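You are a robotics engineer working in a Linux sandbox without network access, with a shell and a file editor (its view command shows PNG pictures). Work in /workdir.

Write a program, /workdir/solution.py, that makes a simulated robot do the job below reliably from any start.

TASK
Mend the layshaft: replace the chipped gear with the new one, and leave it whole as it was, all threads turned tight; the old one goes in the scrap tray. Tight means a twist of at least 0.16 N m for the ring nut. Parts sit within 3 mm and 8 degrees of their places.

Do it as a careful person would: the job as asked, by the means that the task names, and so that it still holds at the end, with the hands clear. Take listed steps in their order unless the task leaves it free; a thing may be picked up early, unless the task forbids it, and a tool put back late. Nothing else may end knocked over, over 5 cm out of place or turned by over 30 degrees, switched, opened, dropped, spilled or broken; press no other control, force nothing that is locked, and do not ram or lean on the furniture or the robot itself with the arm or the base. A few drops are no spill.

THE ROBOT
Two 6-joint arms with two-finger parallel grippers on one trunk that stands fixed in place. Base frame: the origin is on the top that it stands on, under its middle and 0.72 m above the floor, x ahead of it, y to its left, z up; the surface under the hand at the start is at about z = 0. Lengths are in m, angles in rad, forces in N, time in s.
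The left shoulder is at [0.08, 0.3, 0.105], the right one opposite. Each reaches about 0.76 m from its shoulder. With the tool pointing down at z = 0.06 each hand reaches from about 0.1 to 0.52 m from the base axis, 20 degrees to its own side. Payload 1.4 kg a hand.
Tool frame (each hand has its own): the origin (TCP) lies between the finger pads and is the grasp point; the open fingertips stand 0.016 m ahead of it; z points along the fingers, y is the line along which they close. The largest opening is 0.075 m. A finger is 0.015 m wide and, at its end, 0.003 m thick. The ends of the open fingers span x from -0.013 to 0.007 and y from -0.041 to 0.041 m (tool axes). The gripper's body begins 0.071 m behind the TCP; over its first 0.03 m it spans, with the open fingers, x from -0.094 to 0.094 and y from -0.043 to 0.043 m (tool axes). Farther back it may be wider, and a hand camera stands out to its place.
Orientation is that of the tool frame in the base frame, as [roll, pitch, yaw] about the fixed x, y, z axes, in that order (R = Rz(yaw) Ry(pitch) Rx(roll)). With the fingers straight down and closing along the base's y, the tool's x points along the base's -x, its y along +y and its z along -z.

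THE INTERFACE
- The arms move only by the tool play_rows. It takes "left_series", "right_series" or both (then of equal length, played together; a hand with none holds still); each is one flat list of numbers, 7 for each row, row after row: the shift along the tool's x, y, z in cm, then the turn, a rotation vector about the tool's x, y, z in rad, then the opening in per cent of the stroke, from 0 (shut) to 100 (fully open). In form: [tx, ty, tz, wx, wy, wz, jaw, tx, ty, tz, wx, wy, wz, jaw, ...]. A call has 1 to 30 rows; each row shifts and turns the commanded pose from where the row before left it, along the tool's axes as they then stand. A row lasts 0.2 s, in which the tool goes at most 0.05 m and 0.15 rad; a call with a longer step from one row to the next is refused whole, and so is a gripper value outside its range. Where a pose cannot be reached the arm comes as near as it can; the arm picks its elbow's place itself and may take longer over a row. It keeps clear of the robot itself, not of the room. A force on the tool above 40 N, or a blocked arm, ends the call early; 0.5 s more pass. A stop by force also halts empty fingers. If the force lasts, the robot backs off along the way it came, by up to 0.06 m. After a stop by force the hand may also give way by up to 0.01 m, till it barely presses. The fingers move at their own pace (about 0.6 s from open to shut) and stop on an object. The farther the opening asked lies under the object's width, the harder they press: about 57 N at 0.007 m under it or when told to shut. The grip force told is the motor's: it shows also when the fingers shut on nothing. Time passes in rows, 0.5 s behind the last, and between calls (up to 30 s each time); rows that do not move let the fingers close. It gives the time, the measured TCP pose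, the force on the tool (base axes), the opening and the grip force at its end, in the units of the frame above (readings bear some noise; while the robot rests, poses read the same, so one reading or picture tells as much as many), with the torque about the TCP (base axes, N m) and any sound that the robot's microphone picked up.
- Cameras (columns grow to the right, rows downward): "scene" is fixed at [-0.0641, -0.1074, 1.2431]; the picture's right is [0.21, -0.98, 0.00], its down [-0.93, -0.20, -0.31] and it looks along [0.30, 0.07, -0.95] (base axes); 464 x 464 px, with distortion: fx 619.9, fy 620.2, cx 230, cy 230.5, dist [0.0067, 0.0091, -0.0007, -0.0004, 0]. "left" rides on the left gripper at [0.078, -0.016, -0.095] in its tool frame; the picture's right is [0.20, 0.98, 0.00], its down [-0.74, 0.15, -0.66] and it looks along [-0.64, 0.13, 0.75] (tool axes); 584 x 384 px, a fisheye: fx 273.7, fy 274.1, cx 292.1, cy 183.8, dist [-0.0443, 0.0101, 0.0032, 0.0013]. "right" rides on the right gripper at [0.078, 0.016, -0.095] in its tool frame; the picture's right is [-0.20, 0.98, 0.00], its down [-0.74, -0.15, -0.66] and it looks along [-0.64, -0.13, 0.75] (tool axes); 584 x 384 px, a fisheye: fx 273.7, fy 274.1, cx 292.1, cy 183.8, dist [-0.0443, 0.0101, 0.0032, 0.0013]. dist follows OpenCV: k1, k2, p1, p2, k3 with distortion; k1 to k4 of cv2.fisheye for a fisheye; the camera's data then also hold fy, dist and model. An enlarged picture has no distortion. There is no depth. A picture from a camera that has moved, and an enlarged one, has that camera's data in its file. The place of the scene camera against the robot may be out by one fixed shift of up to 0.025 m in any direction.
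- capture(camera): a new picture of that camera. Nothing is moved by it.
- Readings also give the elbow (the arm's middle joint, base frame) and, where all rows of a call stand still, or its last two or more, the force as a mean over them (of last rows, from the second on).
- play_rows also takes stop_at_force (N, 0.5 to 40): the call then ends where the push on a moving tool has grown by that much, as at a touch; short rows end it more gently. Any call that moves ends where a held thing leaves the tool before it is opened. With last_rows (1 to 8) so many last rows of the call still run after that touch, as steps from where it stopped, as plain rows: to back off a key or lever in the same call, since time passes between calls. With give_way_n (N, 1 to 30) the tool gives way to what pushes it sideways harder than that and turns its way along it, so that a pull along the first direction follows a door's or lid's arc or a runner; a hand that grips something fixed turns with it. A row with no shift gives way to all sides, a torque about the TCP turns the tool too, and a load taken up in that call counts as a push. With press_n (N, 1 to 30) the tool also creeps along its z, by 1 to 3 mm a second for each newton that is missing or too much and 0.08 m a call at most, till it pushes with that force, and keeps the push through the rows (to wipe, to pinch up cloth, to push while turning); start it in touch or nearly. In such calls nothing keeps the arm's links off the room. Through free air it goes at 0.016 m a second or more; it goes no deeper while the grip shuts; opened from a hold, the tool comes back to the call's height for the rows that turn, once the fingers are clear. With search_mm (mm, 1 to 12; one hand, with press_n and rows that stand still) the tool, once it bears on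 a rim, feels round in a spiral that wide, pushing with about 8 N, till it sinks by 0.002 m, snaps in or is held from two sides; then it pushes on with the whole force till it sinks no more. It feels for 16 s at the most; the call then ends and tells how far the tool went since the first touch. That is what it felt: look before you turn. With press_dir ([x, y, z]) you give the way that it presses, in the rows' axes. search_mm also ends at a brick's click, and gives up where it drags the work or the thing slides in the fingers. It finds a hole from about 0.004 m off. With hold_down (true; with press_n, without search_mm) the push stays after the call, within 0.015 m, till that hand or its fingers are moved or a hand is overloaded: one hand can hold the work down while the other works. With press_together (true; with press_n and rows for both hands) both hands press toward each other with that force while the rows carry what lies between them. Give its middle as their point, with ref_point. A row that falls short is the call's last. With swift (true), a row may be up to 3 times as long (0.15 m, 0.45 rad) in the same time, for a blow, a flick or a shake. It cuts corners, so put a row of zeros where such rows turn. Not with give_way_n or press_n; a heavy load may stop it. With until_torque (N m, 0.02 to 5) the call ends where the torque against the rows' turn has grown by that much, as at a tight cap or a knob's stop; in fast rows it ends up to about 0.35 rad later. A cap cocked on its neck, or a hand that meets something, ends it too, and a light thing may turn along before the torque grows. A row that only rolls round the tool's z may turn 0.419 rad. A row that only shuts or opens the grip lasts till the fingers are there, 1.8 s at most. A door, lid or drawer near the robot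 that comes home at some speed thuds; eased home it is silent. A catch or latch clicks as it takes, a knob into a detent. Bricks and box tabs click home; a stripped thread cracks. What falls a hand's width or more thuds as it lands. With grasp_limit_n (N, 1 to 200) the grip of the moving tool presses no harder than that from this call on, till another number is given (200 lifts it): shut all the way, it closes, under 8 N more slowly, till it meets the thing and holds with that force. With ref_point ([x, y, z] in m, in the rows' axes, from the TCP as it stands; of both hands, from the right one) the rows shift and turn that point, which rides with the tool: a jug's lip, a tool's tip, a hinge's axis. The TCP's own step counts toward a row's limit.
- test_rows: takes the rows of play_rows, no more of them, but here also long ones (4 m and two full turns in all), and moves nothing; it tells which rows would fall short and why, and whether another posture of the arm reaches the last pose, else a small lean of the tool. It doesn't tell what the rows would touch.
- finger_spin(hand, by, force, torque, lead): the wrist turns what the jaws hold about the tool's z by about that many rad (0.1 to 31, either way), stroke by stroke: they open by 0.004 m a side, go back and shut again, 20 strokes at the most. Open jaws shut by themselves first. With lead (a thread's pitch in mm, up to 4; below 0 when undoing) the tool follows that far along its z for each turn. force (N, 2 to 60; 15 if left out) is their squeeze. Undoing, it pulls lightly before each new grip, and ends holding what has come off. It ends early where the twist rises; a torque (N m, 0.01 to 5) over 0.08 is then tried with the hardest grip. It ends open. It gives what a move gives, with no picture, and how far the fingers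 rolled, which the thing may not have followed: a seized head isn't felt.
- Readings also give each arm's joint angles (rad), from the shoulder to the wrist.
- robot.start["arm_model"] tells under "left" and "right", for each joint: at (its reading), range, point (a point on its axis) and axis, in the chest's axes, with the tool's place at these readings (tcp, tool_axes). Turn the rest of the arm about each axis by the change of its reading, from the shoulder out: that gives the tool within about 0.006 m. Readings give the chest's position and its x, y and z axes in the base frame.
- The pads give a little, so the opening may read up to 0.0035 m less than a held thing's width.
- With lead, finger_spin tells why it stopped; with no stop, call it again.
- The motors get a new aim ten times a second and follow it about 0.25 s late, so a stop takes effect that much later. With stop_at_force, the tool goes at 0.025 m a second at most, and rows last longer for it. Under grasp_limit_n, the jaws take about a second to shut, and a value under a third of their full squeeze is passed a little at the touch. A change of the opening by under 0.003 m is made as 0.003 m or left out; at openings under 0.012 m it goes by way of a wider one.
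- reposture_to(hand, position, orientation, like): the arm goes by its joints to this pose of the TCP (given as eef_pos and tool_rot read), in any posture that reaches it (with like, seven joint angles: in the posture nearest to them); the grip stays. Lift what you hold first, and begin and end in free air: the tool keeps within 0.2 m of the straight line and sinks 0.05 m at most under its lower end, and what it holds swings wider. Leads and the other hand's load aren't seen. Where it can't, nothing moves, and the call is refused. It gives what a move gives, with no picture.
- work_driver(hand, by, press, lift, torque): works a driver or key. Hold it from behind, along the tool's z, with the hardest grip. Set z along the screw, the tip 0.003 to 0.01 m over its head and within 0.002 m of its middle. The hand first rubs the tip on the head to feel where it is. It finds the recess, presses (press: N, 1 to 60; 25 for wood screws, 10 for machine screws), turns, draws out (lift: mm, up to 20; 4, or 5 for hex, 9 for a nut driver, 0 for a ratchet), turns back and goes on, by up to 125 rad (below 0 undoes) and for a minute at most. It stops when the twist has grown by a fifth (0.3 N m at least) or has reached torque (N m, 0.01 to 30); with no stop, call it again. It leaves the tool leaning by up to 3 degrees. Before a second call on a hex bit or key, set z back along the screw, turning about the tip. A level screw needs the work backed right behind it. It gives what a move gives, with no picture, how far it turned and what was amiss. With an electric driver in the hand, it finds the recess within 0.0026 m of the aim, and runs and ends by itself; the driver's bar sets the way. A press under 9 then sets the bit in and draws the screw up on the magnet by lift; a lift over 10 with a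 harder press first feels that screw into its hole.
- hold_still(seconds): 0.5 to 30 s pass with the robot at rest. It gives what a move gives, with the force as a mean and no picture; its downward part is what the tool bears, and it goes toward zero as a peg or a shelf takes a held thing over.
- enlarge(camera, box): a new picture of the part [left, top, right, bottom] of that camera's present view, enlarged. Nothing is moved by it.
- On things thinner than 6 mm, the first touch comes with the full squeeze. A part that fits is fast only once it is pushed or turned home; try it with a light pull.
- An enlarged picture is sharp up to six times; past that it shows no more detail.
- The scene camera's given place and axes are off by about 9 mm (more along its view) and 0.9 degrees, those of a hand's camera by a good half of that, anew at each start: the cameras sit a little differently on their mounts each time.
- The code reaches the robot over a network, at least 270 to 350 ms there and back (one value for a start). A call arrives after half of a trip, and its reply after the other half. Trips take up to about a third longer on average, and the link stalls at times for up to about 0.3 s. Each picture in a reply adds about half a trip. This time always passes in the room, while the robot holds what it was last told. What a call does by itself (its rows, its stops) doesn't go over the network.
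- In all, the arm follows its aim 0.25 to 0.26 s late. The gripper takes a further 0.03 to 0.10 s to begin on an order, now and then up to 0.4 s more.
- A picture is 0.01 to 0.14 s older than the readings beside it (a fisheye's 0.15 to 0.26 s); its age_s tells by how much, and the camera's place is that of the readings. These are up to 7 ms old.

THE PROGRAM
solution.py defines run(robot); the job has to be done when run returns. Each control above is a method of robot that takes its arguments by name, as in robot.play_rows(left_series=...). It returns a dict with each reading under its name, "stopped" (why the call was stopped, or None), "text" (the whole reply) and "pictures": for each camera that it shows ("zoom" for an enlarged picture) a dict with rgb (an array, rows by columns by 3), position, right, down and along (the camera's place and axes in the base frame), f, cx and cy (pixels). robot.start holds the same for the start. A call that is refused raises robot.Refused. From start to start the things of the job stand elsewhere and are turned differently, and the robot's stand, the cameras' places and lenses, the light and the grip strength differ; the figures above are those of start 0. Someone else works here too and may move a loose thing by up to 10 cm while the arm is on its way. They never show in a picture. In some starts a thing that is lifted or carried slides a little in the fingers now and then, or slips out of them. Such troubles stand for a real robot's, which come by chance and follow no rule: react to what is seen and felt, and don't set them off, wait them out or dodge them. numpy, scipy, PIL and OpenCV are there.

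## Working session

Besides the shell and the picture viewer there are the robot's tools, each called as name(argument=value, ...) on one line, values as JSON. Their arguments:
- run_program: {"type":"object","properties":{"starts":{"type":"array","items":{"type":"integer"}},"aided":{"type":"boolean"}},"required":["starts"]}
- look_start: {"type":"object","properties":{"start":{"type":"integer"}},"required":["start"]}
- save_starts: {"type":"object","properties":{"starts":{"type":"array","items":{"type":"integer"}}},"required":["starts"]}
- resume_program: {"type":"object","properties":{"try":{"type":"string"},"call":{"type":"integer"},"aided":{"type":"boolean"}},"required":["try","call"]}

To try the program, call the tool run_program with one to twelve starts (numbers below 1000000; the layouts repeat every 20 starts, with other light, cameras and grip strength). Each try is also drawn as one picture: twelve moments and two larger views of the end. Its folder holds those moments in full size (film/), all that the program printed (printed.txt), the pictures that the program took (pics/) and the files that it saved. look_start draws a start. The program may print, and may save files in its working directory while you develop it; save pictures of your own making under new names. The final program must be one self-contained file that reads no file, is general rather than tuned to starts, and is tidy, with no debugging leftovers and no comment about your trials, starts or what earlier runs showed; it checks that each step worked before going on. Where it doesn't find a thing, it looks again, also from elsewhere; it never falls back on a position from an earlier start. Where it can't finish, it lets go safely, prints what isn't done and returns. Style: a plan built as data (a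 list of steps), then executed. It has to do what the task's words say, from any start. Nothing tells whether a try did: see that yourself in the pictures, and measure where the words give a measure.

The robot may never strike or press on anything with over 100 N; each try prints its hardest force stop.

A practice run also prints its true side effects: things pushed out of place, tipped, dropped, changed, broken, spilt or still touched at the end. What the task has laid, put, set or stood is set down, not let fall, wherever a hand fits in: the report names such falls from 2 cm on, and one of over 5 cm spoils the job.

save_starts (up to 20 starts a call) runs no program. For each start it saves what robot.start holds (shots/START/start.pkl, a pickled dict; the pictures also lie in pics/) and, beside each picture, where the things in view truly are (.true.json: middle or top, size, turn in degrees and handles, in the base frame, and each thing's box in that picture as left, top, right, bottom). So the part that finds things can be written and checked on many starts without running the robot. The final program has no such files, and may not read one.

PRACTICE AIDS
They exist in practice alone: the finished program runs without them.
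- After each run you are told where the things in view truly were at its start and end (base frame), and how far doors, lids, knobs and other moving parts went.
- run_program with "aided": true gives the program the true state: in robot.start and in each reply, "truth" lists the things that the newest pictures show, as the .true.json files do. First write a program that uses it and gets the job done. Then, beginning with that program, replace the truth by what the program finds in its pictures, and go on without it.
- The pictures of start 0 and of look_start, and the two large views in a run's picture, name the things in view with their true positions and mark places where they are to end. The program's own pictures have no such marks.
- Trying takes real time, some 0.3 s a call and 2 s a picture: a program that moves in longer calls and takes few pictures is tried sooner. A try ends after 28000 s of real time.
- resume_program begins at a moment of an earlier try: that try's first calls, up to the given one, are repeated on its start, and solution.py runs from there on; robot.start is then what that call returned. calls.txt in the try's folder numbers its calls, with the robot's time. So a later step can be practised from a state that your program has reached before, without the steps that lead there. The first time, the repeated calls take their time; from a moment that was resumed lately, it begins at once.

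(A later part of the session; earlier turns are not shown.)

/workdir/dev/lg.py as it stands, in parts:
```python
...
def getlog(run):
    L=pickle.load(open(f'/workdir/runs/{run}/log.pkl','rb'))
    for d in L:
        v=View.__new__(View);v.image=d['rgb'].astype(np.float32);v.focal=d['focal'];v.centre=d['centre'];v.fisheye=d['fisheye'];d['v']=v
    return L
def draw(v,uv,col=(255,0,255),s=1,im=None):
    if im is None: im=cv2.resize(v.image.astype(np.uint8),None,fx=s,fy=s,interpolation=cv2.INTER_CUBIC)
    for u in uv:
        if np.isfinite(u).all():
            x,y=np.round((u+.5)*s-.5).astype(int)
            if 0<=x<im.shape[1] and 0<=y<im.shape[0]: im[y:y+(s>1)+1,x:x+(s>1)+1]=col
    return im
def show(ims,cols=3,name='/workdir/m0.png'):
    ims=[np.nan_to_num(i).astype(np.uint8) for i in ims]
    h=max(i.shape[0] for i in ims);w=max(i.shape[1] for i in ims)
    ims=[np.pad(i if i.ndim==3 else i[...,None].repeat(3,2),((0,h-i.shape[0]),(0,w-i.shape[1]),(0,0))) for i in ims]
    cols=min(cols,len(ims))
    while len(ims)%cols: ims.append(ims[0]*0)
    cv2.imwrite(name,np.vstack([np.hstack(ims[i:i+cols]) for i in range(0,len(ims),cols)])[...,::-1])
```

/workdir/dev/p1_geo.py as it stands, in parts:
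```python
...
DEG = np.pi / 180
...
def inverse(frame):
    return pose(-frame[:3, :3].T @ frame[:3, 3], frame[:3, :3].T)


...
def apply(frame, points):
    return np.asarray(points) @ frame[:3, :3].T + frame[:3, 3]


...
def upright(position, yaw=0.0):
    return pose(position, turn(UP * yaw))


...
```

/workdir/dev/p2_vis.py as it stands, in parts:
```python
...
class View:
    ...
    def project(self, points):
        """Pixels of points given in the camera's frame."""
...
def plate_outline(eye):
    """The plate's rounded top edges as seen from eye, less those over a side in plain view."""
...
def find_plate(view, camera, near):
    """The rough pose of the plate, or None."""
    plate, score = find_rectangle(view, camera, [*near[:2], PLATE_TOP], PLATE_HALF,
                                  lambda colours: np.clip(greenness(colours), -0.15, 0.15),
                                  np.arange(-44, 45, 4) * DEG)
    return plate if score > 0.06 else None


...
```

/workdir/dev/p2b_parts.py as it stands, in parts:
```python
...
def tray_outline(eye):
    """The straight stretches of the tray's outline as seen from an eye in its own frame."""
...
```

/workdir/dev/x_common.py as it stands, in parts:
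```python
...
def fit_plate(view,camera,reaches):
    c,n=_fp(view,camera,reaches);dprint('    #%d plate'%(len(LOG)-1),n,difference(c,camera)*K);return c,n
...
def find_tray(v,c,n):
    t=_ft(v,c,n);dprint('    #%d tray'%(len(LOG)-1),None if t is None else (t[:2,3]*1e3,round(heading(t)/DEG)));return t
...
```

run_program(starts=[0,1,7], aided=true)

```text
start 0: the program ran to its end; ended at 840 s after 402 calls; force stops 0; side effects: none; picture: runs/015_start0/film.png
truly, at the start (base frame, m): large gear middle [0.32, 0.05, 0.052], turned -90.0 degrees; new gear middle [0.428, -0.064, 0.018], turned 107.0 degrees; small gear middle [0.32, 0.05, 0.096], turned -90.0 degrees; bronze spacer middle [0.32, 0.05, 0.063], turned -90.0 degrees; shaft bearing middle [0.32, 0.05, 0.108], turned -90.0 degrees; ring nut middle [0.32, 0.05, 0.119], turned -90.0 degrees; chipped gear middle [0.32, 0.05, 0.074], turned -90.0 degrees; scrap tray top [0.28, -0.1, 0.016], turned -9.0 degrees; scrap tray middle [0.28, -0.1, 0.026], turned -9.0 degrees; gearbox board middle [0.325, 0.05, 0.01], turned -90.0 degrees; splined shaft middle [0.32, 0.05, 0.069], turned -90.0 degrees; mudguard middle [0.503, -0.598, 0.069], turned -90.0 degrees; leaflet middle [0.617, 0.019, 0.133], turned -81.0 degrees; old engine middle [0.336, -0.706, 0.132], turned -90.0 degrees; polish pot middle [0.656, -0.645, 0.015], turned -90.0 degrees
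truly, at the end (base frame, m): large gear middle [0.32, 0.05, 0.052], turned -90.0 degrees; new gear middle [0.428, -0.064, 0.018], turned 107.0 degrees; small gear middle [0.262, 0.293, 0.02], turned -48.0 degrees; bronze spacer middle [0.32, 0.05, 0.063], turned -90.0 degrees; bronze spacer middle [0.332, 0.294, 0.019], turned -48.0 degrees; shaft bearing middle [0.329, 0.224, 0.02], turned -61.0 degrees; ring nut middle [0.26, 0.223, 0.02], turned -26.0 degrees; chipped gear middle [0.395, 0.26, 0.02], turned -59.0 degrees; scrap tray top [0.28, -0.1, 0.016], turned -9.0 degrees; scrap tray middle [0.28, -0.1, 0.026], turned -9.0 degrees; gearbox board middle [0.325, 0.05, 0.01], turned -90.0 degrees; splined shaft middle [0.32, 0.05, 0.069], turned -90.0 degrees; mudguard middle [0.503, -0.598, 0.069], turned -90.0 degrees; leaflet middle [0.617, 0.019, 0.133], turned -81.0 degrees; old engine middle [0.336, -0.706, 0.132], turned -90.0 degrees
238 scrap chipped gear : the left hand does not reach a pose
268 scrap chipped gear : something lies where the chipped gear was to go
300 scrap chipped gear : something lies where the chipped gear was to go
330 scrap chipped gear : something lies where the chipped gear was to go
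362 scrap chipped gear : something lies where the chipped gear was to go
391 scrap chipped gear : something lies where the chipped gear was to go
Not done: scrap chipped gear; mount new gear; mount spacer; mount small gear; mount bearing; screw_on ring nut
calls 402 pics 91 cpu 48

start 1: the program ran to its end; ended at 213 s after 162 calls; force stops 0; side effects: none; picture: runs/015_start1/film.png
truly, at the start (base frame, m): large gear middle [0.32, -0.05, 0.052], turned -90.0 degrees; new gear middle [0.413, -0.199, 0.018], turned 161.0 degrees; small gear middle [0.32, -0.05, 0.096], turned -90.0 degrees; bronze spacer middle [0.32, -0.05, 0.063], turned -90.0 degrees; shaft bearing middle [0.32, -0.05, 0.108], turned -90.0 degrees; ring nut middle [0.32, -0.05, 0.119], turned -90.0 degrees; chipped gear middle [0.32, -0.05, 0.074], turned -90.0 degrees; scrap tray top [0.249, -0.203, 0.016], turned -88.0 degrees; scrap tray middle [0.249, -0.203, 0.026], turned -88.0 degrees; leaflet middle [0.601, -0.133, 0.133], turned -91.0 degrees; splined shaft middle [0.32, -0.05, 0.069], turned -90.0 degrees; gearbox board middle [0.325, -0.05, 0.01], turned -90.0 degrees; mudguard middle [0.503, -0.698, 0.069], turned -90.0 degrees
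truly, at the end (base frame, m): large gear middle [0.32, -0.05, 0.052], turned -90.0 degrees; new gear middle [0.413, -0.199, 0.018], turned 161.0 degrees; small gear middle [0.32, -0.05, 0.096], turned -87.0 degrees; bronze spacer middle [0.32, -0.05, 0.063], turned -90.0 degrees; bronze spacer middle [0.32, -0.05, 0.085], turned -88.0 degrees; shaft bearing middle [0.32, -0.05, 0.108], turned -86.0 degrees; ring nut middle [0.32, -0.05, 0.119], turned -90.0 degrees; chipped gear middle [0.32, -0.05, 0.074], turned -88.0 degrees; scrap tray top [0.249, -0.203, 0.016], turned -88.0 degrees; scrap tray middle [0.249, -0.203, 0.026], turned -88.0 degrees; leaflet middle [0.601, -0.133, 0.133], turned -91.0 degrees; splined shaft middle [0.32, -0.05, 0.069], turned -90.0 degrees; gearbox board middle [0.325, -0.05, 0.01], turned -90.0 degrees; mudguard middle [0.503, -0.698, 0.069], turned -90.0 degrees
15 survey right : the shaft's plate is seen too poorly
33 survey right : the shaft's plate is seen too poorly
68 survey left : the shaft's plate is seen too poorly
86 survey left : the shaft's plate is seen too poorly
104 survey left : the shaft's plate is seen too poorly
122 survey left : the shaft's plate is seen too poorly
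140 survey left : the shaft's plate is seen too poorly
158 survey left : the shaft's plate is seen too poorly
Not done: survey left; unscrew ring nut; set_aside bearing; set_aside small gear; set_aside spacer; scrap chipped gear; mount new gear; mount spacer; mount small gear; mount bearing; screw_on ring nut
calls 162 pics 64 cpu 7

start 7: the program ran to its end; ended at 1072 s after 487 calls; force stops 0; side effects: none; picture: runs/015_start7/film.png
truly, at the start (base frame, m): large gear middle [0.32, 0.05, 0.052], turned -90.0 degrees; new gear middle [0.435, 0.023, 0.018], turned -17.0 degrees; small gear middle [0.32, 0.05, 0.096], turned -90.0 degrees; bronze spacer middle [0.32, 0.05, 0.063], turned -90.0 degrees; bronze spacer middle [0.32, 0.05, 0.085], turned -90.0 degrees; shaft bearing middle [0.32, 0.05, 0.108], turned -90.0 degrees; ring nut middle [0.32, 0.05, 0.119], turned -90.0 degrees; chipped gear middle [0.32, 0.05, 0.074], turned -90.0 degrees; scrap tray top [0.388, -0.193, 0.016], turned 103.0 degrees; scrap tray middle [0.388, -0.193, 0.026], turned 103.0 degrees; gearbox board middle [0.325, 0.05, 0.01], turned -90.0 degrees; splined shaft middle [0.32, 0.05, 0.069], turned -90.0 degrees; leaflet middle [0.613, 0.117, 0.133], turned -86.0 degrees; mudguard middle [0.503, -0.598, 0.069], turned -90.0 degrees; old engine middle [0.336, -0.706, 0.132], turned -90.0 degrees
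truly, at the end (base frame, m): large gear middle [0.32, 0.05, 0.052], turned -90.0 degrees; new gear middle [0.32, 0.05, 0.074], turned -28.0 degrees; small gear middle [0.32, 0.05, 0.096], turned -89.0 degrees; bronze spacer middle [0.32, 0.05, 0.063], turned -90.0 degrees; bronze spacer middle [0.32, 0.05, 0.085], turned -90.0 degrees; shaft bearing middle [0.32, 0.05, 0.108], turned -27.0 degrees; ring nut middle [0.32, 0.05, 0.119], turned -53.0 degrees; chipped gear middle [0.389, -0.197, 0.022], turned -125.0 degrees; scrap tray top [0.388, -0.193, 0.016], turned 103.0 degrees; scrap tray middle [0.388, -0.193, 0.026], turned 103.0 degrees; gearbox board middle [0.325, 0.05, 0.01], turned -90.0 degrees; leaflet middle [0.613, 0.117, 0.133], turned -86.0 degrees; splined shaft middle [0.32, 0.05, 0.069], turned -90.0 degrees; mudguard middle [0.503, -0.598, 0.069], turned -90.0 degrees; old engine middle [0.336, -0.706, 0.132], turned -90.0 degrees; polish pot middle [0.656, -0.645, 0.015], turned -90.0 degrees
calls 487 pics 126 cpu 43
```

```bash
cd /workdir; cut -c1-200 runs/015_start1/debug.txt | sed -n '1,100p'
```

```text
STEP 0 survey right cpu 0 t 0.0
   1 attempt/survey/set_jaw r p [ 399.75 -297.71  115.06] yaw -0 ln 1 lag [0. 0. 0. 0. 0. 0.] F [-0.1  0.8 -0.3] Mz 0.02 w 75.1 0.0  
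   2 survey/travel r p [ 252.25 -156.7   183.73] yaw 55 ln 18 lag [ 0.54  0.74  1.05 -0.02 -0.23  0.27] F [1.8 1.5 2. ] Mz -0.06 w 75.1 0.0  
    #0 plate 60 [-47.97  51.81  12.04 -10.6   -4.94  -4.23]
   4 attempt/survey r p [ 11.32   7.08 162.53] yaw 45 ln 11 lag [-10.6   -6.71  -0.4   -1.23   2.72  -0.97] F [-6.9 -3.  -5.8] Mz 0.03 w 75.1 0.0  
    #1 plate 31 [30.64 -7.77  8.45 -0.71  7.3   6.09]
   6 attempt/survey r p [  3.77   3.14 155.07] yaw -6 ln 9 lag [-3.51 -3.   -0.03 -0.42  0.94 -0.55] F [6.6 4.2 1. ] Mz 0.07 w 75.1 0.1  
    #2 plate 56 [ 13.36 -13.04  -0.8    1.21   7.25   6.03]
   8 attempt/survey r p [ -0.46  -1.33 142.67] yaw 18 ln 6 lag [ 0.48  1.35 -0.66 -0.14  0.06  0.5 ] F [-7.9 -4.  -6.8] Mz -0.01 w 75.1 0.1  
    #3 plate 69 [26.69 -8.04  5.76 -0.74  6.65  5.55]
   10 attempt/survey r p [ -5.33   0.14 143.03] yaw 68 ln 2 lag [ 4.9  -0.19 -1.02  0.17 -1.54  0.69] F [5.2 3.5 1.4] Mz -0.02 w 75.1 0.2  
    #4 plate 46 [-2.24 -9.06  6.52 -0.27  0.31  0.32]
   12 attempt/survey r p [ -1.41   1.54 155.54] yaw 94 ln 0 lag [ 1.34 -1.6  -0.54  0.2  -0.23 -0.3 ] F [5.8 5.5 1.4] Mz -0.05 w 75.1 0.2  
    #5 plate 64 [23.56 -6.02 12.61 -1.66  0.48  0.24]
   14 attempt/survey r p [ -9.   -10.52 139.63] yaw 44 ln 3 lag [ 8.46  9.89 -1.61  2.23 -1.93 -0.33] F [5.5 4.5 2.6] Mz 0.02 w 75.1 0.0  
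    #6 plate 154 [ 16.29 -28.21 -23.66   8.72   0.24   0.32]
TROUBLE 15 the shaft's plate is seen too poorly
STEP 15 let_go cpu 1 t 19.1
   16 attempt/let_go/set_jaw r p [  6.56 -21.3  122.82] yaw 45 ln 7 lag [ 8.46  9.89 -1.61  2.24 -1.84 -0.62] F [4.4 3.5 2.2] Mz 0.01 w 75.1 0.0  
   17 attempt/let_go r p [  6.34 -21.14 139.28] yaw 45 ln 7 lag [ 0.33 -0.08 -1.27 -0.32  0.35  0.32] F [-4.6 -4.5 -3.3] Mz 0.04 w 75.1 0.0  
   18 attempt/let_go/set_jaw r p [  6.34 -21.14 139.28] yaw 45 ln 7 lag [ 0.33 -0.08 -1.27 -0.32  0.35  0.32] F [-4.7 -2.5 -2.5] Mz 0.01 w 75.1 0.0  
STEP 18 survey right cpu 1 t 22.9
   19 attempt/survey/set_jaw r p [329.4  -61.75 143.38] yaw 42 ln 11 lag [ 0.33 -0.08 -1.27 -0.31  0.34  0.34] F [-2.8 -3.3 -2.9] Mz 0.04 w 75.1 0.0  
   20 survey/travel r p [ 249.71 -156.66  182.08] yaw 55 ln 18 lag [ 3.04  0.67  2.67  0.12 -0.37  0.18] F [2.2 2.4 3.4] Mz -0.02 w 75.1 0.1  
    #7 plate 59 [-39.53  48.6   12.1  -10.    -3.95  -3.54]
   22 attempt/survey r p [  7.91   4.51 165.49] yaw 45 ln 10 lag [-7.41 -4.29 -3.41 -0.69  1.9  -0.78] F [-5.8 -2.8 -5.4] Mz -0.01 w 75.1 0.0  
    #8 plate 36 [23.21 -8.09  6.62 -0.69  6.45  5.16]
   24 attempt/survey r p [  6.7    5.64 151.43] yaw -6 ln 7 lag [-6.39 -5.33  3.6  -1.13  1.11 -0.11] F [-1.1 -0.6 -3. ] Mz 0.03 w 75.1 0.0  
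    #9 plate 64 [18.1  -4.75 -3.44 -0.64  6.13  5.46]
   26 attempt/survey r p [  4.06   0.03 142.61] yaw 19 ln 1 lag [-3.87  0.07 -0.61 -0.37  0.69  0.43] F [ 1.6  0.9 -1.3] Mz -0.04 w 75.1 0.1  
    #10 plate 62 [-7.65 -3.75  4.6   0.44 -0.38 -0.33]
   28 attempt/survey r p [ -3.3    0.31 145.56] yaw 33 ln 1 lag [ 3.57 -0.01 -3.55 -1.35  0.61 36.31] F [ 1.6  0.6 -1.5] Mz 0.0 w 75.1 0.0  
    #11 plate 63 [-1.17 -1.79  2.12 -0.05 -0.35 -0.24]
   30 attempt/survey r p [ -5.63  -3.42 146.9 ] yaw 53 ln 1 lag [ 5.81  3.69  8.11 -1.19  0.27 41.16] F [-0.3  0.7 -1.3] Mz -0.06 w 75.1 0.1  
    #12 plate 43 [-8.04 -7.88  1.37  0.93 -0.4   0.49]
   32 attempt/survey r p [  1.91   1.23 137.15] yaw 45 ln 1 lag [-1.78 -1.09  0.85 -0.49  0.47 -0.86] F [-7.7 -4.6 -7.1] Mz 0.06 w 75.1 0.1  
    #13 plate 39 [-13.69  22.09   6.03  -5.69  -1.75   0.8 ]
TROUBLE 33 the shaft's plate is seen too poorly
STEP 33 let_go cpu 1 t 39.0
   34 attempt/let_go/set_jaw r p [  1.91   1.23 137.15] yaw 45 ln 1 lag [-1.78 -1.09  0.85 -0.49  0.47 -0.86] F [-2.5 -1.5 -2.3] Mz 0.02 w 75.1 0.1  
   35 attempt/let_go r p [  1.91   1.23 137.15] yaw 45 ln 1 lag [-0.   -0.    0.85 -0.   -0.    0.  ] F [-2.6 -1.1 -3. ] Mz 0.01 w 75.1 0.0  
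   36 attempt/let_go/set_jaw r p [  1.91   1.23 137.15] yaw 45 ln 1 lag [-0.   -0.    0.85 -0.   -0.    0.  ] F [-2.6 -1.3 -2.6] Mz 0.03 w 75.1 0.0  
STEP 36 survey right cpu 1 t 42.5
   37 attempt/survey/set_jaw r p [367.79 -55.85 135.92] yaw 43 ln 11 lag [-0.   -0.    0.85 -0.   -0.    0.  ] F [-3.1 -0.7 -2.8] Mz 0.04 w 75.1 0.1  
   38 survey/travel r p [ 240.62 -163.42  197.74] yaw 54 ln 14 lag [ 11.25   6.75 -13.28   2.59  -3.72   0.49] F [1.7 2.6 3.3] Mz -0.04 w 75.1 0.0  
    #14 plate 79 [-0.97 13.27 11.28 -5.28  0.02  1.16]
   40 attempt/survey r p [  3.31   2.08 164.36] yaw 44 ln 7 lag [-3.02 -1.82 -2.32 -0.89  1.11 -0.43] F [-5.4 -6.  -5.2] Mz 0.02 w 75.1 0.0  
    #15 plate 147 [22.36  0.12 -9.46  0.63  0.87  0.96]
   42 attempt/survey r p [  4.63   4.12 153.59] yaw -6 ln 5 lag [-4.38 -3.89  1.43 -0.82  0.92 -0.49] F [4.5 5.1 1.1] Mz 0.05 w 75.1 0.0  
    #16 plate 169 [ 4.24  4.45 -1.45 -0.26  0.31  0.38]
   44 attempt/survey r p [ -0.78  -0.76 141.87] yaw 18 ln 2 lag [0.82 0.67 0.13 0.29 0.11 0.92] F [-5.3 -3.7 -6.1] Mz -0.05 w 75.1 0.1  
    #17 plate 179 [-0.95 -3.41  2.33  0.37 -0.15 -0.12]
   46 attempt/survey r p [  1.64   3.37 142.23] yaw 69 ln 3 lag [-1.62 -3.17 -0.23 -0.72  0.07  0.  ] F [-2.3 -1.3 -5. ] Mz -0.07 w 75.1 0.0  
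    #18 plate 161 [-0.84 -5.66  0.59  0.17 -0.11  0.03]
   48 attempt/survey r p [ -0.74  -1.13 148.1 ] yaw 81 ln 4 lag [ 0.94  1.03  6.89  0.31 -0.12 12.55] F [4.7 4.2 0.9] Mz 0.0 w 75.1 0.0  
    #19 plate 177 [ 1.08 -1.93 -0.67 -0.03  0.09  0.02]
   50 attempt/survey r p [ -2.99  -1.07 139.14] yaw 45 ln 2 lag [ 3.02  1.1  -1.14 -0.08  0.15 -1.  ] F [0.3 0.9 0.2] Mz 0.04 w 75.1 0.1  
    #20 plate 175 [-1.96  4.69 -0.14 -0.02 -0.09  0.26]
    mount [ 3.17  8.64  3.58  0.31 -0.48  0.33] 0.89
    calib 0.63 [ 0.06 -0.12  0.85  3.55  2.21 -1.86] [ 0.91 -0.51 -0.12] [-304.5    49.77   -0.05]
    #21 plate 168 [ 0.28  1.24 -0.42  0.15  0.08 -0.12]
STEP 52 survey left cpu 2 t 61.0
   53 park/travel r p [  72.21 -258.05  124.93] yaw 2 ln 6 lag [ 8.87  9.71 -9.05  2.02 -1.06  0.59] F [-1.4  0.7  1.2] Mz 0.01 w 75.1 0.0  
   54 attempt/survey/set_jaw l p [397.47 297.91 108.52] yaw 0 ln 0 lag [0. 0. 0. 0. 0. 0.] F [-0.1 -0.8 -0.5] Mz -0.04 w 75.1 0.0  
   55 survey/travel l p [253.41 157.38 184.38] yaw -55 ln 18 lag [-0.63 -1.44  0.4   0.08 -0.22 -0.14] F [ 2.5 -2.3  2.5] Mz -0.03 w 75.1 0.1  
    #22 plate 85 [-53.84  34.81  27.59   2.27  -5.01   0.53]
   57 attempt/survey l p [  1.94  -4.62 163.81] yaw -54 ln 20 lag [-1.78  4.64 -1.78 -0.18  0.75  0.44] F [-1.4  2.1  1.2] Mz -0.04 w 75.1 0.1  
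    #23 plate 52 [ 1.5  -4.31 22.39 -0.67  0.91 -0.63]
   59 attempt/survey l p [ -3.33   0.2  154.35] yaw -4 ln 24 lag [ 3.2  -0.38  0.6   0.66 -0.51  0.12] F [-5.8  9.2 -4.2] Mz -0.08 w 75.1 0.0  
    #24 plate 35 [-2.55 31.   38.95 -5.83  4.96 -4.6 ]
   61 attempt/survey l p [  0.05   2.8  141.63] yaw -28 ln 18 lag [-0.02 -2.57  0.34 -0.66  0.01 -0.57] F [-6.9  7.2 -3.8] Mz 0.05 w 75.1 0.1  
    #25 plate 12 [ 11.76  12.43  30.45   2.96   1.81 -13.56]
   63 attempt/survey l p [  0.58   0.19 141.86] yaw -79 ln 18 lag [-0.54 -0.15  0.13 -0.13  0.12 -0.2 ] F [-8.1  7.6 -3. ] Mz 0.04 w 75.1 0.1  
    #26 plate 70 [-24.07 -20.81  41.55   6.73  -4.94   2.42]
   65 attempt/survey l p [-11.68 -15.04 163.72] yaw -103 ln 23 lag [11.05 13.95 -8.27  4.11 -2.64 -0.61] F [ 3.2 -9.8  8.2] Mz 0.25 w 75.1 0.1  
    #27 plate 35 [ 23.49   8.41 -24.72  -1.68   6.5   -3.09]
   67 attempt/survey l p [ 12.43  14.81 131.21] yaw -55 ln 11 lag [-11.84 -13.97   6.76  -3.24   2.38   1.35] F [ 2.4 -1.9  1. ] Mz -0.08 w 75.1 0.0  
    #28 plate 63 [-39.92 -60.28 -27.32  11.81 -11.18   9.87]
TROUBLE 68 the shaft's plate is seen too poorly
STEP 68 let_go cpu 3 t 85.4
   69 attempt/let_go/set_jaw l p [ -1.3  -11.01 109.87] yaw -46 ln 22 lag [-11.69 -14.58   7.55  -3.98   1.45   0.96] F [-0.7 -0.9  1. ] Mz -0.05 w 75.1 0.0  
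   70 attempt/let_go l p [ -0.88 -11.78 137.52] yaw -46 ln 23 lag [-0.46  0.93  0.49 -0.48 -0.07 -0.27] F [-4.3  3.5 -3.5] Mz -0.01 w 75.1 0.0  
   71 attempt/let_go/set_jaw l p [ -0.88 -11.78 137.52] yaw -46 ln 23 lag [-0.46  0.93  0.49 -0.48 -0.07 -0.27] F [-1.   2.  -1.9] Mz 0.01 w 75.1 0.0  
STEP 71 survey left cpu 3 t 89.4
   72 attempt/survey/set_jaw l p [381.41 -59.13  92.81] yaw -58 ln 17 lag [-0.46  0.93  0.49 -0.55 -0.01 -0.06] F [-1.2  1.5 -0.5] Mz -0.03 w 75.1 0.1  
   73 survey/travel l p [249.19 154.58 183.6 ] yaw -55 ln 18 lag [ 3.65  1.22  1.22  0.57  0.   -0.04] F [ 2.5 -2.5  1.8] Mz -0.01 w 75.1 0.0  
    #29 plate 105 [-12.78  32.57  -1.55  -0.78  -2.65  -1.35]
   75 attempt/survey l p [  1.62   1.53 163.24] yaw -54 ln 20 lag [-1.58 -1.46 -1.25 -0.35  0.23  0.27] F [-4.1  6.5 -4.6] Mz -0.06 w 75.1 0.0  
    #30 plate 44 [-8.62 -8.82 -8.2   0.9  -2.25  0.87]
   77 attempt/survey l p [  0.94   0.23 154.71] yaw -4 ln 28 lag [-0.97 -0.28  0.27  0.2  -0.12  0.02] F [-4.5  8.9 -5. ] Mz -0.09 w 75.1 0.0  
    #31 plate 25 [-14.16 -31.06   1.33   4.47  -1.23   4.08]
   79 attempt/survey l p [  0.81   0.64 141.67] yaw -28 ln 18 lag [-0.68 -0.5   0.35 -0.32  0.37 -0.62] F [-5.7  8.2 -4.8] Mz 0.06 w 75.1 0.3  
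    #32 plate 23 [-1.28 54.86 17.57 -8.98  4.11 -4.3 ]
   81 attempt/survey l p [ -0.4   -1.62 141.54] yaw -79 ln 18 lag [ 0.36  1.56  0.48  0.23 -0.19 -0.1 ] F [-5.1  7.4 -4.8] Mz 0.05 w 75.1 0.0  
    #33 plate 83 [ -3.7  -31.25  -5.18   1.02  -0.85   0.52]
   83 attempt/survey l p [  0.58   2.07 152.37] yaw -104 ln 24 lag [-0.62 -1.95  2.59 -0.49 -0.26 -0.27] F [ 5.4 -6.1  3.9] Mz 0.04 w 75.1 0.2  
    #34 plate 111 [-0.27  0.3  -0.14  0.3  -0.61  0.23]
   85 attempt/survey l p [  0.08  -1.99 140.63] yaw -55 ln 15 lag [-0.12  1.72 -2.58  0.86  0.05  0.91] F [-6.3  9.5 -6.5] Mz -0.08 w 75.1 0.1  
    #35 plate 132 [-0.66 -1.45  2.09  0.16  0.44  0.05]
TROUBLE 86 the shaft's plate is seen too poorly
```

```bash
cd /workdir; grep -n 'STEP\|TROUBLE' runs/015_start0/debug.txt | head -30; awk '/STEP .* scrap/{c++} c>=1&&c<=2' runs/015_start0/debug.txt | cut -c1-240
```

```text
1:STEP 0 survey right cpu 0 t 0.0
20:STEP 16 survey left cpu 1 t 19.9
40:STEP 33 unscrew ring nut cpu 2 t 44.1
158:STEP 169 set_aside bearing cpu 6 t 403.8
174:STEP 184 set_aside small gear cpu 8 t 431.0
193:STEP 202 set_aside spacer cpu 12 t 464.9
212:STEP 220 scrap chipped gear cpu 13 t 498.9
231:TROUBLE 238 the left hand does not reach a pose
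232:STEP 238 let_go cpu 17 t 533.4
243:STEP 248 scrap chipped gear cpu 19 t 555.6
264:TROUBLE 268 something lies where the chipped gear was to go
265:STEP 268 let_go cpu 22 t 591.1
277:STEP 279 scrap chipped gear cpu 25 t 612.8
299:TROUBLE 300 something lies where the chipped gear was to go
300:STEP 300 let_go cpu 28 t 648.6
311:STEP 310 scrap chipped gear cpu 30 t 669.5
332:TROUBLE 330 something lies where the chipped gear was to go
333:STEP 330 let_go cpu 34 t 705.0
345:STEP 341 scrap chipped gear cpu 36 t 727.1
367:TROUBLE 362 something lies where the chipped gear was to go
368:STEP 362 let_go cpu 40 t 763.1
380:STEP 373 scrap chipped gear cpu 42 t 785.6
399:TROUBLE 391 something lies where the chipped gear was to go
400:STEP 391 let_go cpu 46 t 818.2
411:STEP 401 park cpu 48 t 838.5
STEP 220 scrap chipped gear cpu 13 t 498.9
   221 park/travel l p [ 79.55 238.85 115.1 ] yaw 2 ln 1 lag [ 0.28  1.89 -2.27  0.12 -0.    0.4 ] F [-5.9  0.9 -2.5] Mz -0.04 w 74.9 0.1  
   222 lookouts/travel r p [ -14.33 -262.41  151.58] yaw 21 ln 8 lag [ 2.07  1.8  -1.59 -0.32 -0.24 -0.11] F [3.6 1.7 2.1] Mz 0.0 w 75.0 0.1  
    #48 tray (array([ -38.25, -150.92]), 171)
   224 park/travel r p [  80.3  -346.16  116.53] yaw 1 ln 2 lag [-0.33 -2.14 -1.2   0.41  0.4  -0.13] F [ 1.7 -0.4  2.9] Mz 0.04 w 75.0 0.0  
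   225 fetch/travel l p [  0.43  -3.18 138.97] yaw -45 ln 4 lag [-0.3   2.97 -0.97  0.26 -0.09 -0.59] F [-4.4  4.8 -3.3] Mz -0.01 w 74.9 0.2  
    #49 plate 182 [ 0.21 -0.23 -0.29  0.02  0.06 -0.02]
    #50 chipped gear 0.61 [ 0.92  0.09 67.32] tilt [-0.01 -0.03] yaw -150.5 in tool [ 7.21  3.1  86.92] true [ 0.  1. 68.] -90.0 0
   228 fetch/settle l p [ -0.07   0.41 138.22] yaw -45 ln 4 lag [ 0.19 -0.47  0.36 -0.32 -0.06  0.14] F [ 3.7 -4.4  2.8] Mz 0.02 w 65.0 0.1  
   229 scrap/fetch l p [ 1.09  2.35 84.73] yaw -45 ln 4 lag [-0.97 -2.46  1.   -0.14 -0.09  0.09] F [ 5.2 -3.7  1.9] Mz -0.02 w 65.0 0.1  
   230 scrap/fetch l p [ 0.34  1.48 70.98] yaw -45 ln 4 lag [-0.18 -1.64 -1.24  0.03  0.07  0.15] F [1.2 0.1 2.1] Mz 0.0 w 65.0 0.0  
   231 fetch/settle l p [ 0.57 -1.07 70.44] yaw -45 ln 4 lag [-0.38  0.9  -0.7   0.06  0.12 -0.14] F [-3.9  4.6 -2. ] Mz -0.03 w 65.0 0.1  
   232 scrap/fetch/set_jaw l p [ 0.34 -1.64 70.  ] yaw -45 ln 4 lag [-0.21  1.38 -0.25  0.42 -0.08 -0.22] F [-2.4  2.2  0.1] Mz 0.04 w 50.2 33.7  
   233 fetch/slide l p [  0.98  -1.41 137.98] yaw -45 ln 4 lag [-0.83  1.1   2.69  0.58  0.   -0.22] F [-3.7  4.4 -4.1] Mz 0.03 w 50.2 34.4  
    #51 chipped gear 0.69 [  0.85  -1.1  135.56] tilt [-0.23  0.22] yaw -150.5 in tool [ 0.5   0.14 18.39] true [  1.   0. 136.] -90.0 0
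   235 lookouts/travel l p [-78.52 -84.79 154.05] yaw -62 ln 8 lag [ 4.99  0.74 -4.05 -0.11 -0.13 -0.  ] F [-3.3  6.4 -5.2] Mz -0.03 w 50.2 33.8  
    #52 tray (array([ -48.51, -163.09]), 81)
   237 set_down/travel l p [ -43.69 -162.87   47.89] yaw -64 ln 4 lag [-4.64 -0.58  2.54  0.06  0.58  0.  ] F [-5.3  9.5 -2.8] Mz -0.02 w 50.2 33.4  
    #53 chipped gear 0.67 [ -43.84 -162.12   44.85] tilt [-0.99  0.69] yaw -111.9 in tool [ 0.98  0.18 18.97] true [ -42. -159.   41.] -112.0 1
TROUBLE 238 the left hand does not reach a pose
STEP 238 let_go cpu 17 t 533.4
   239 set_down/travel l p [ 75.08 206.1   47.69] yaw -8 ln 3 lag [ 0.65 -1.31  1.33 -0.21 -0.13 -0.08] F [-0.9 -0.8  1.1] Mz 0.01 w 50.2 33.5  
    #54 chipped gear 0.69 [ 74.15 206.36  44.81] tilt [ 0.2  -0.15] yaw 63.9 in tool [ 1.12  0.14 18.82] true [ 73. 211.  48.] -56.0 1
   241 let_go/set_down l p [ 74.37 206.2   14.73] yaw -8 ln 3 lag [ 1.49 -1.41  0.11 -0.15 -0.19 -0.08] F [-4.4  0.9 -0.7] Mz -0.02 w 50.2 33.5 stopped in row 15 (left hand): the force on the tool changed by as much as was asked; the comman
   242 set_down/release/set_jaw l p [ 74.39 206.38  14.73] yaw -8 ln 3 lag [ 1.47 -1.57  0.11 -0.21 -0.18 -0.08] F [-1.2 -0.6 -0.6] Mz -0.01 w 61.2 0.1  
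   243 set_down/release l p [ 74.1  205.76  41.66] yaw -8 ln 3 lag [ 1.7  -0.94  3.18 -0.24 -0.41  0.03] F [ 1.1 -0.1 -1.8] Mz 0.0 w 61.2 0.0  
   244 set_down/release/set_jaw l p [ 74.92 205.65  43.08] yaw -8 ln 3 lag [ 0.91 -0.84  1.76 -0.23 -0.3   0.03] F [-0.3  1.2 -1.5] Mz 0.02 w 75.0 0.1  
    #55 chipped gear 0.79 [ 73.45 205.99  11.62] tilt [ 0.26 -0.71] yaw 123.7 in tool [ 3.19  0.28 47.33] true [ 73. 212.  14.] -56.0 0
   246 attempt/let_go/set_jaw l p [ 74.92 205.65  43.08] yaw -8 ln 3 lag [ 0.91 -0.84  1.76 -0.23 -0.3   0.03] F [-0.2  0.9 -1.6] Mz -0.04 w 75.0 0.0  
   247 attempt/let_go l p [ 74.34 206.29 139.41] yaw -8 ln 3 lag [ 0.61 -0.67 -1.41  0.07  0.16  0.  ] F [-6.7  0.2 -2.8] Mz 0.0 w 75.0 0.1  
   248 attempt/let_go/set_jaw l p [ 74.6  206.26 139.38] yaw -8 ln 3 lag [ 0.37 -0.64 -1.38  0.08  0.22  0.  ] F [-5.2  0.5 -2.4] Mz 0.01 w 75.0 0.0  
STEP 248 scrap chipped gear cpu 19 t 555.6
   249 park/travel l p [ 76.92 241.29 112.28] yaw 2 ln 1 lag [ 2.99 -0.72  0.18 -0.   -0.06 -0.11] F [-2.8 -0.4  0.5] Mz 0.01 w 75.0 0.2  
   250 lookouts/travel r p [ -76.59 -192.62  152.14] yaw 43 ln 8 lag [-1.27  2.29 -2.15  0.05 -0.15 -0.1 ] F [1.9 2.  2.7] Mz 0.05 w 75.0 0.0  
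    #56 tray (array([ -34.92, -149.84]), 170)
   252 park/travel r p [  77.4  -345.05  113.28] yaw 1 ln 2 lag [ 2.55 -3.14  2.06  0.01  0.34 -0.29] F [ 0.8 -0.3  2.1] Mz 0.04 w 75.0 0.3  
   253 fetch/travel l p [ 77.18 204.41  45.99] yaw -8 ln 4 lag [-3.5   1.59 -1.94 -0.09  0.07 -0.26] F [ 0.3 -1.6  2.2] Mz 0.01 w 75.0 0.0  
    #57 chipped gear 0.78 [ 73.53 207.9   11.05] tilt [ 0.3 -0.7] yaw -176.0 in tool [ 6.55  2.91 50.57] true [ 73. 212.  14.] -56.0 0
   255 fetch/settle l p [ 73.56 209.34  43.34] yaw -8 ln 4 lag [ 0.08 -1.42  2.64 -0.14 -0.33 -0.14] F [ 2.4 -1.   0.1] Mz 0.0 w 65.0 0.1  
   256 fetch/settle l p [ 72.85 208.21  45.95] yaw -8 ln 4 lag [ 0.93 -0.35  0.04  0.03  0.16  0.21] F [-3.   0.6 -1.2] Mz 0.01 w 65.0 0.0  
   257 scrap/fetch l p [ 72.42 206.86  31.78] yaw -8 ln 4 lag [ 1.25  1.01 -2.32 -0.02 -0.24  0.32] F [0.  0.7 1. ] Mz 0.0 w 65.0 0.0  
   258 scrap/fetch l p [ 73.98 206.7   13.06] yaw -8 ln 4 lag [-0.17  1.19  0.41 -0.03  0.29 -0.08] F [-2.   0.2  4.3] Mz -0.02 w 65.0 0.1  
   259 scrap/fetch/set_jaw l p [ 73.94 206.89  12.89] yaw -8 ln 4 lag [-0.11  1.01  0.58 -0.08  0.35 -0.09] F [ 4.1 -1.1  5.8] Mz 0.01 w 50.2 33.5  
   260 scrap/fetch l p [ 74.13 206.86  34.44] yaw -8 ln 4 lag [-0.32  1.04  4.03 -0.09  0.3  -0.09] F [ 0.1  0.7 -4.5] Mz 0.01 w 50.2 34.1  
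    #58 chipped gear 0.70 [ 73.54 207.05  32.13] tilt [ 0.43 -0.57] yaw -56.3 in tool [ 0.79  0.1  18.26] true [ 72. 213.  34.] -56.0 0
   262 lookouts/travel l p [-70.61 -81.23 151.87] yaw -61 ln 8 lag [-0.38 -1.64 -1.85  0.54 -0.13 -0.32] F [-4.3  5.4 -4.4] Mz 0.01 w 50.2 34.0  
    #59 tray (array([ -49.1 , -162.37]), 81)
   264 set_down/travel l p [ -49.83 -164.44   52.53] yaw -64 ln 5 lag [ 0.91  1.52 -2.21 -0.1  -0.02  0.18] F [-4.7 10.5 -3.3] Mz 0.01 w 50.2 34.1  
    #60 chipped gear 0.65 [ -50.01 -163.75   46.52] tilt [-0.97  1.72] yaw 6.3 in tool [ 1.19  0.18 21.93] true [ -49. -163.   43.] -114.0 2
   266 scrap/set_down l p [ -49.36 -164.78   52.01] yaw -64 ln 4 lag [ 0.44  1.93 -1.7  -0.35 -0.03  0.06] F [-1.9  3.3 -0.7] Mz -0.02 w 50.2 34.7 stopped in row 3 (left hand): the force on the tool changed by as much as was asked; the comm
   267 scrap/set_down l p [ -49.21 -164.89   48.71] yaw -64 ln 4 lag [ 0.26  2.08 -0.31 -0.56 -0.11  0.17] F [ 1.7 -4.5  0.9] Mz -0.02 w 50.2 33.4 stopped in row 3 (left hand): the force on the tool changed by as much as was asked; the comm
   268 scrap/set_down l p [ -49.75 -164.6    47.73] yaw -64 ln 4 lag [ 0.78  1.78 -0.3  -0.56 -0.23  0.18] F [-3.7  8.4 -3.4] Mz 0.03 w 50.2 33.7 stopped in row 2 (left hand): the force on the tool changed by as much as was asked; the comma
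TROUBLE 268 something lies where the chipped gear was to go
STEP 268 let_go cpu 22 t 591.1
   269 set_down/travel l p [ 74.58 206.36  53.72] yaw -8 ln 3 lag [ 1.31 -1.56 -1.74 -0.21  0.04 -0.08] F [ 2.7 -0.9 -0.1] Mz 0.01 w 50.2 33.4  
    #61 chipped gear 0.70 [ 73.56 206.64  47.89] tilt [-0.03 -0.18] yaw 122.4 in tool [ 1.32  0.16 21.77] true [ 72. 211.  50.] -58.0 1
   271 set_down/settle l p [ 77.12 205.34  53.91] yaw -8 ln 3 lag [-1.06 -0.57 -0.19 -0.16  0.14  0.03] F [-5.4  1.  -2.4] Mz 0.03 w 50.2 33.4  
   272 let_go/set_down l p [ 79.6  203.22  17.59] yaw -8 ln 3 lag [-3.56  1.55 -2.76 -0.16  0.09  0.2 ] F [ 1.9 -0.6  2.3] Mz -0.03 w 50.2 34.0  
   273 set_down/release/set_jaw l p [ 79.7  203.89  17.59] yaw -8 ln 3 lag [-3.66  0.89 -2.76 -0.16  0.09  0.09] F [ 2.  -0.5  2. ] Mz 0.0 w 61.2 0.0  
   274 set_down/release l p [ 79.82 202.52  44.4 ] yaw -9 ln 3 lag [-3.84  2.26  0.43 -0.2  -0.14  0.32] F [-0.2 -0.4 -3.1] Mz -0.03 w 61.2 0.1  
   275 set_down/release/set_jaw l p [ 80.65 202.4   46.07] yaw -9 ln 3 lag [-4.64  2.38 -1.24 -0.18 -0.03  0.32] F [-1.6 -0.4 -2.1] Mz -0.04 w 75.0 0.0  
    #62 chipped gear 0.78 [ 78.51 203.65  11.49] tilt [ 0.32 -0.7 ] yaw -117.9 in tool [ 3.91  1.08 50.43] true [ 78. 209.  14.] -58.0 0
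   277 attempt/let_go/set_jaw l p [ 80.65 202.4   46.07] yaw -9 ln 3 lag [-4.64  2.38 -1.24 -0.18 -0.03  0.32] F [-1.1  0.  -0.9] Mz -0.01 w 75.0 0.0  
   278 attempt/let_go l p [ 79.29 204.71 139.23] yaw -8 ln 3 lag [ 1.38 -2.31 -1.23  0.01  0.11 -0.23] F [-7.3  1.  -3.1] Mz 0.03 w 75.0 0.0  
   279 attempt/let_go/set_jaw l p [ 79.5  204.68 139.44] yaw -8 ln 3 lag [ 1.19 -2.28 -1.44  0.02  0.17 -0.23] F [-5.6  0.3 -3.1] Mz 0.05 w 75.0 0.0  
```

```bash
cd /workdir; cat > dev/t10.py <<'EOF'
from lg import *
L=getlog('015_start1')
ims=[]
for k in (0,1,15,22,23,24,29,30,35):
    d=L[k];v=d['v'];cam=d['cam']
    im=v.image.astype(np.uint8).copy()
    print(k,im.shape,d['tag'])
    if im.shape[0]!=im.shape[1]: im=cv2.resize(im,None,fx=.8,fy=.8)
    else:
        p,t=plate_outline(cam[:3,3]); im=draw(v,v.project(apply(inverse(cam),p)),im=im); im=cv2.resize(im,(467,467))
    ims.append(im)
show(ims,3)
EOF
cd dev; python3 t10.py
```

```text
0 (384, 584, 3) survey
1 (584, 584, 3) survey
15 (584, 584, 3) survey
22 (384, 584, 3) survey
23 (584, 584, 3) survey
24 (584, 584, 3) survey
29 (384, 584, 3) survey
30 (584, 584, 3) survey
35 (584, 584, 3) survey
```

View /workdir/m0.png

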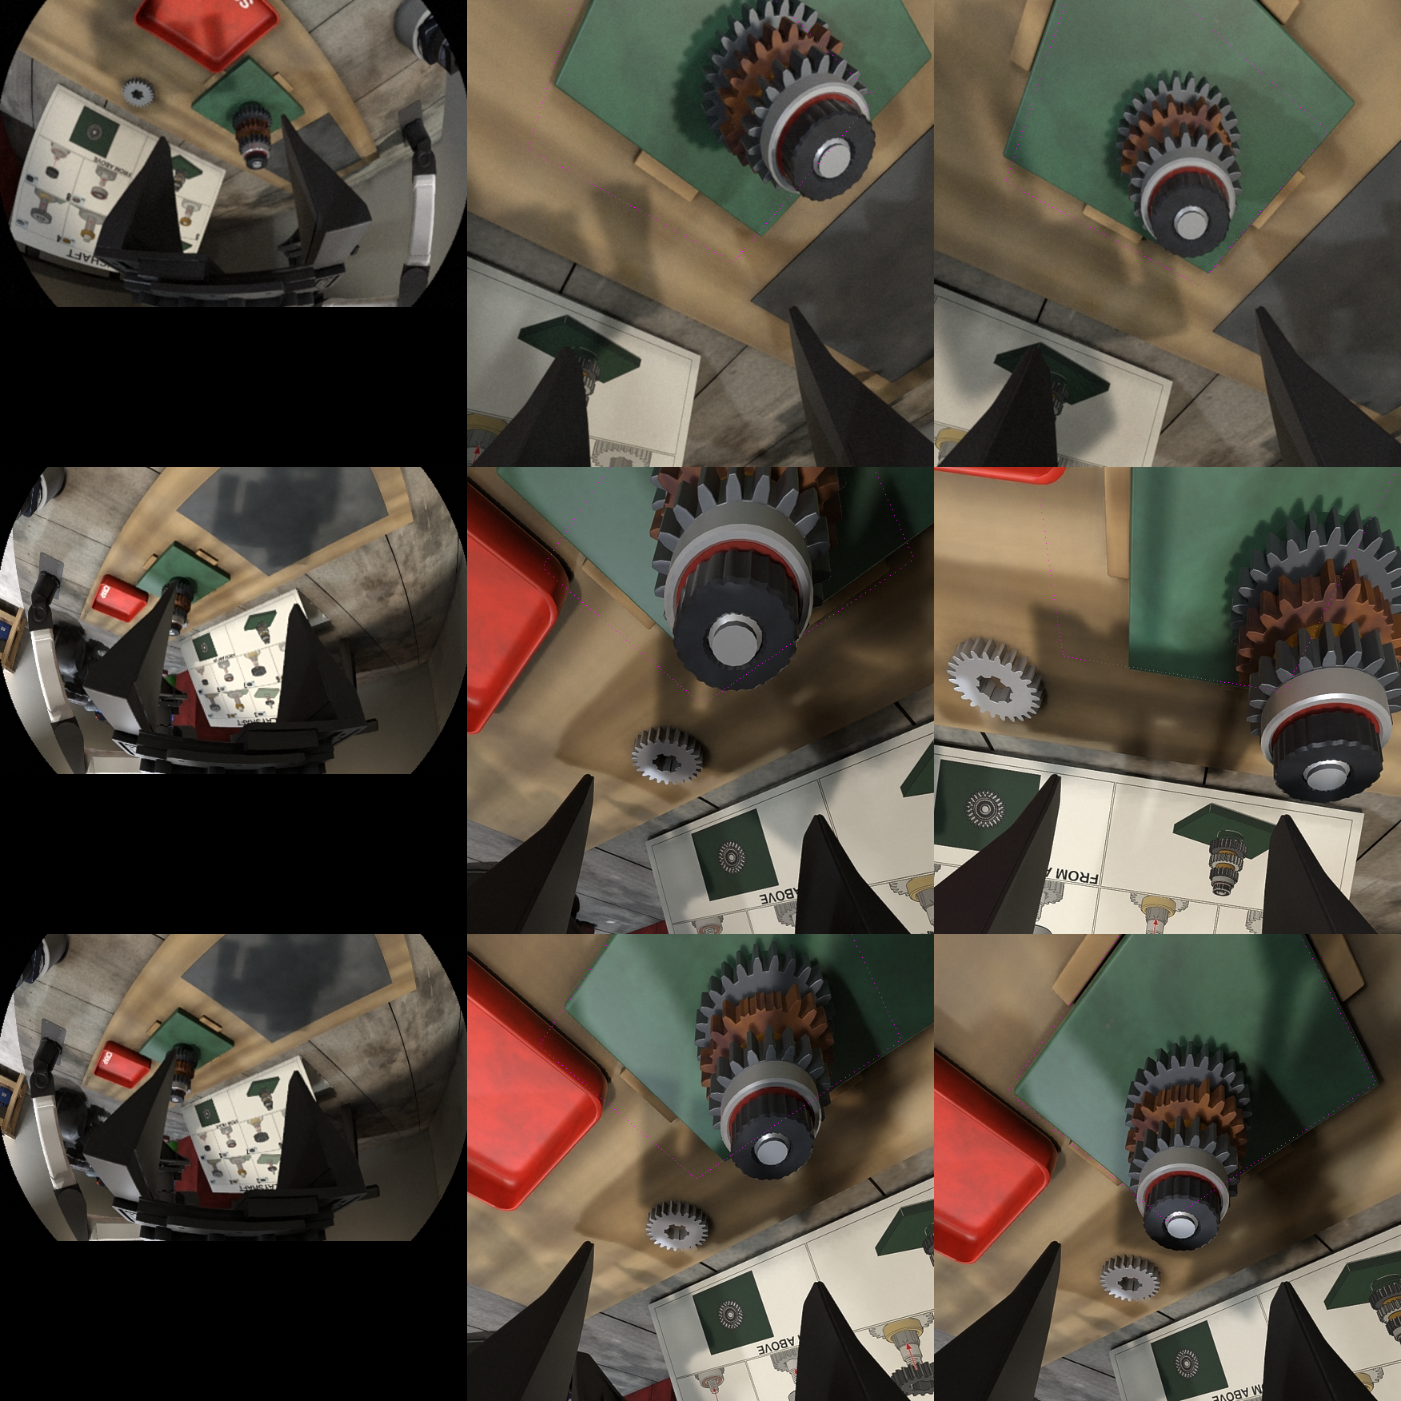

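```bash
cd /workdir; cat > dev/t10.py <<'EOF'
from lg import *
L=getlog('015_start0')
ims=[]
true=upright([-.04,-.15,0],-9*DEG)
for k in (48,52,56):
    d=L[k];v=d['v'];cam=d['cam']
    t=find_tray(v,cam,np.array([-.04,-.15,0]))
    im=None
    for T,c in ((t,(0,255,0)),(true,(255,0,255))):
        fr=inverse(cam)@T;p,_=tray_outline(inverse(fr)[:3,3]);im=draw(v,v.project(apply(fr,p)),c,2,im)
    ims.append(im[:520,250:950])
L=getlog('015_start1')
for k in (0,22,29):
    d=L[k];v=d['v'];cam=d['cam']
    pl=find_plate(v,cam,[.25,0]);c0=inverse(pl)@cam;c1,n=fit_plate(v,c0,(20,10,4,2))
    im=None
    for T,c in ((c0,(255,255,0)),(c1,(255,0,255))):
        p,_=plate_outline(T[:3,3]);im=draw(v,v.project(apply(inverse(T),p)),c,3,im)
    ims.append(im[100:620,(500 if k==0 else 300):][:,:700])
show(ims,2)
EOF
cd dev; python3 t10.py
```

```text
(no output)
```

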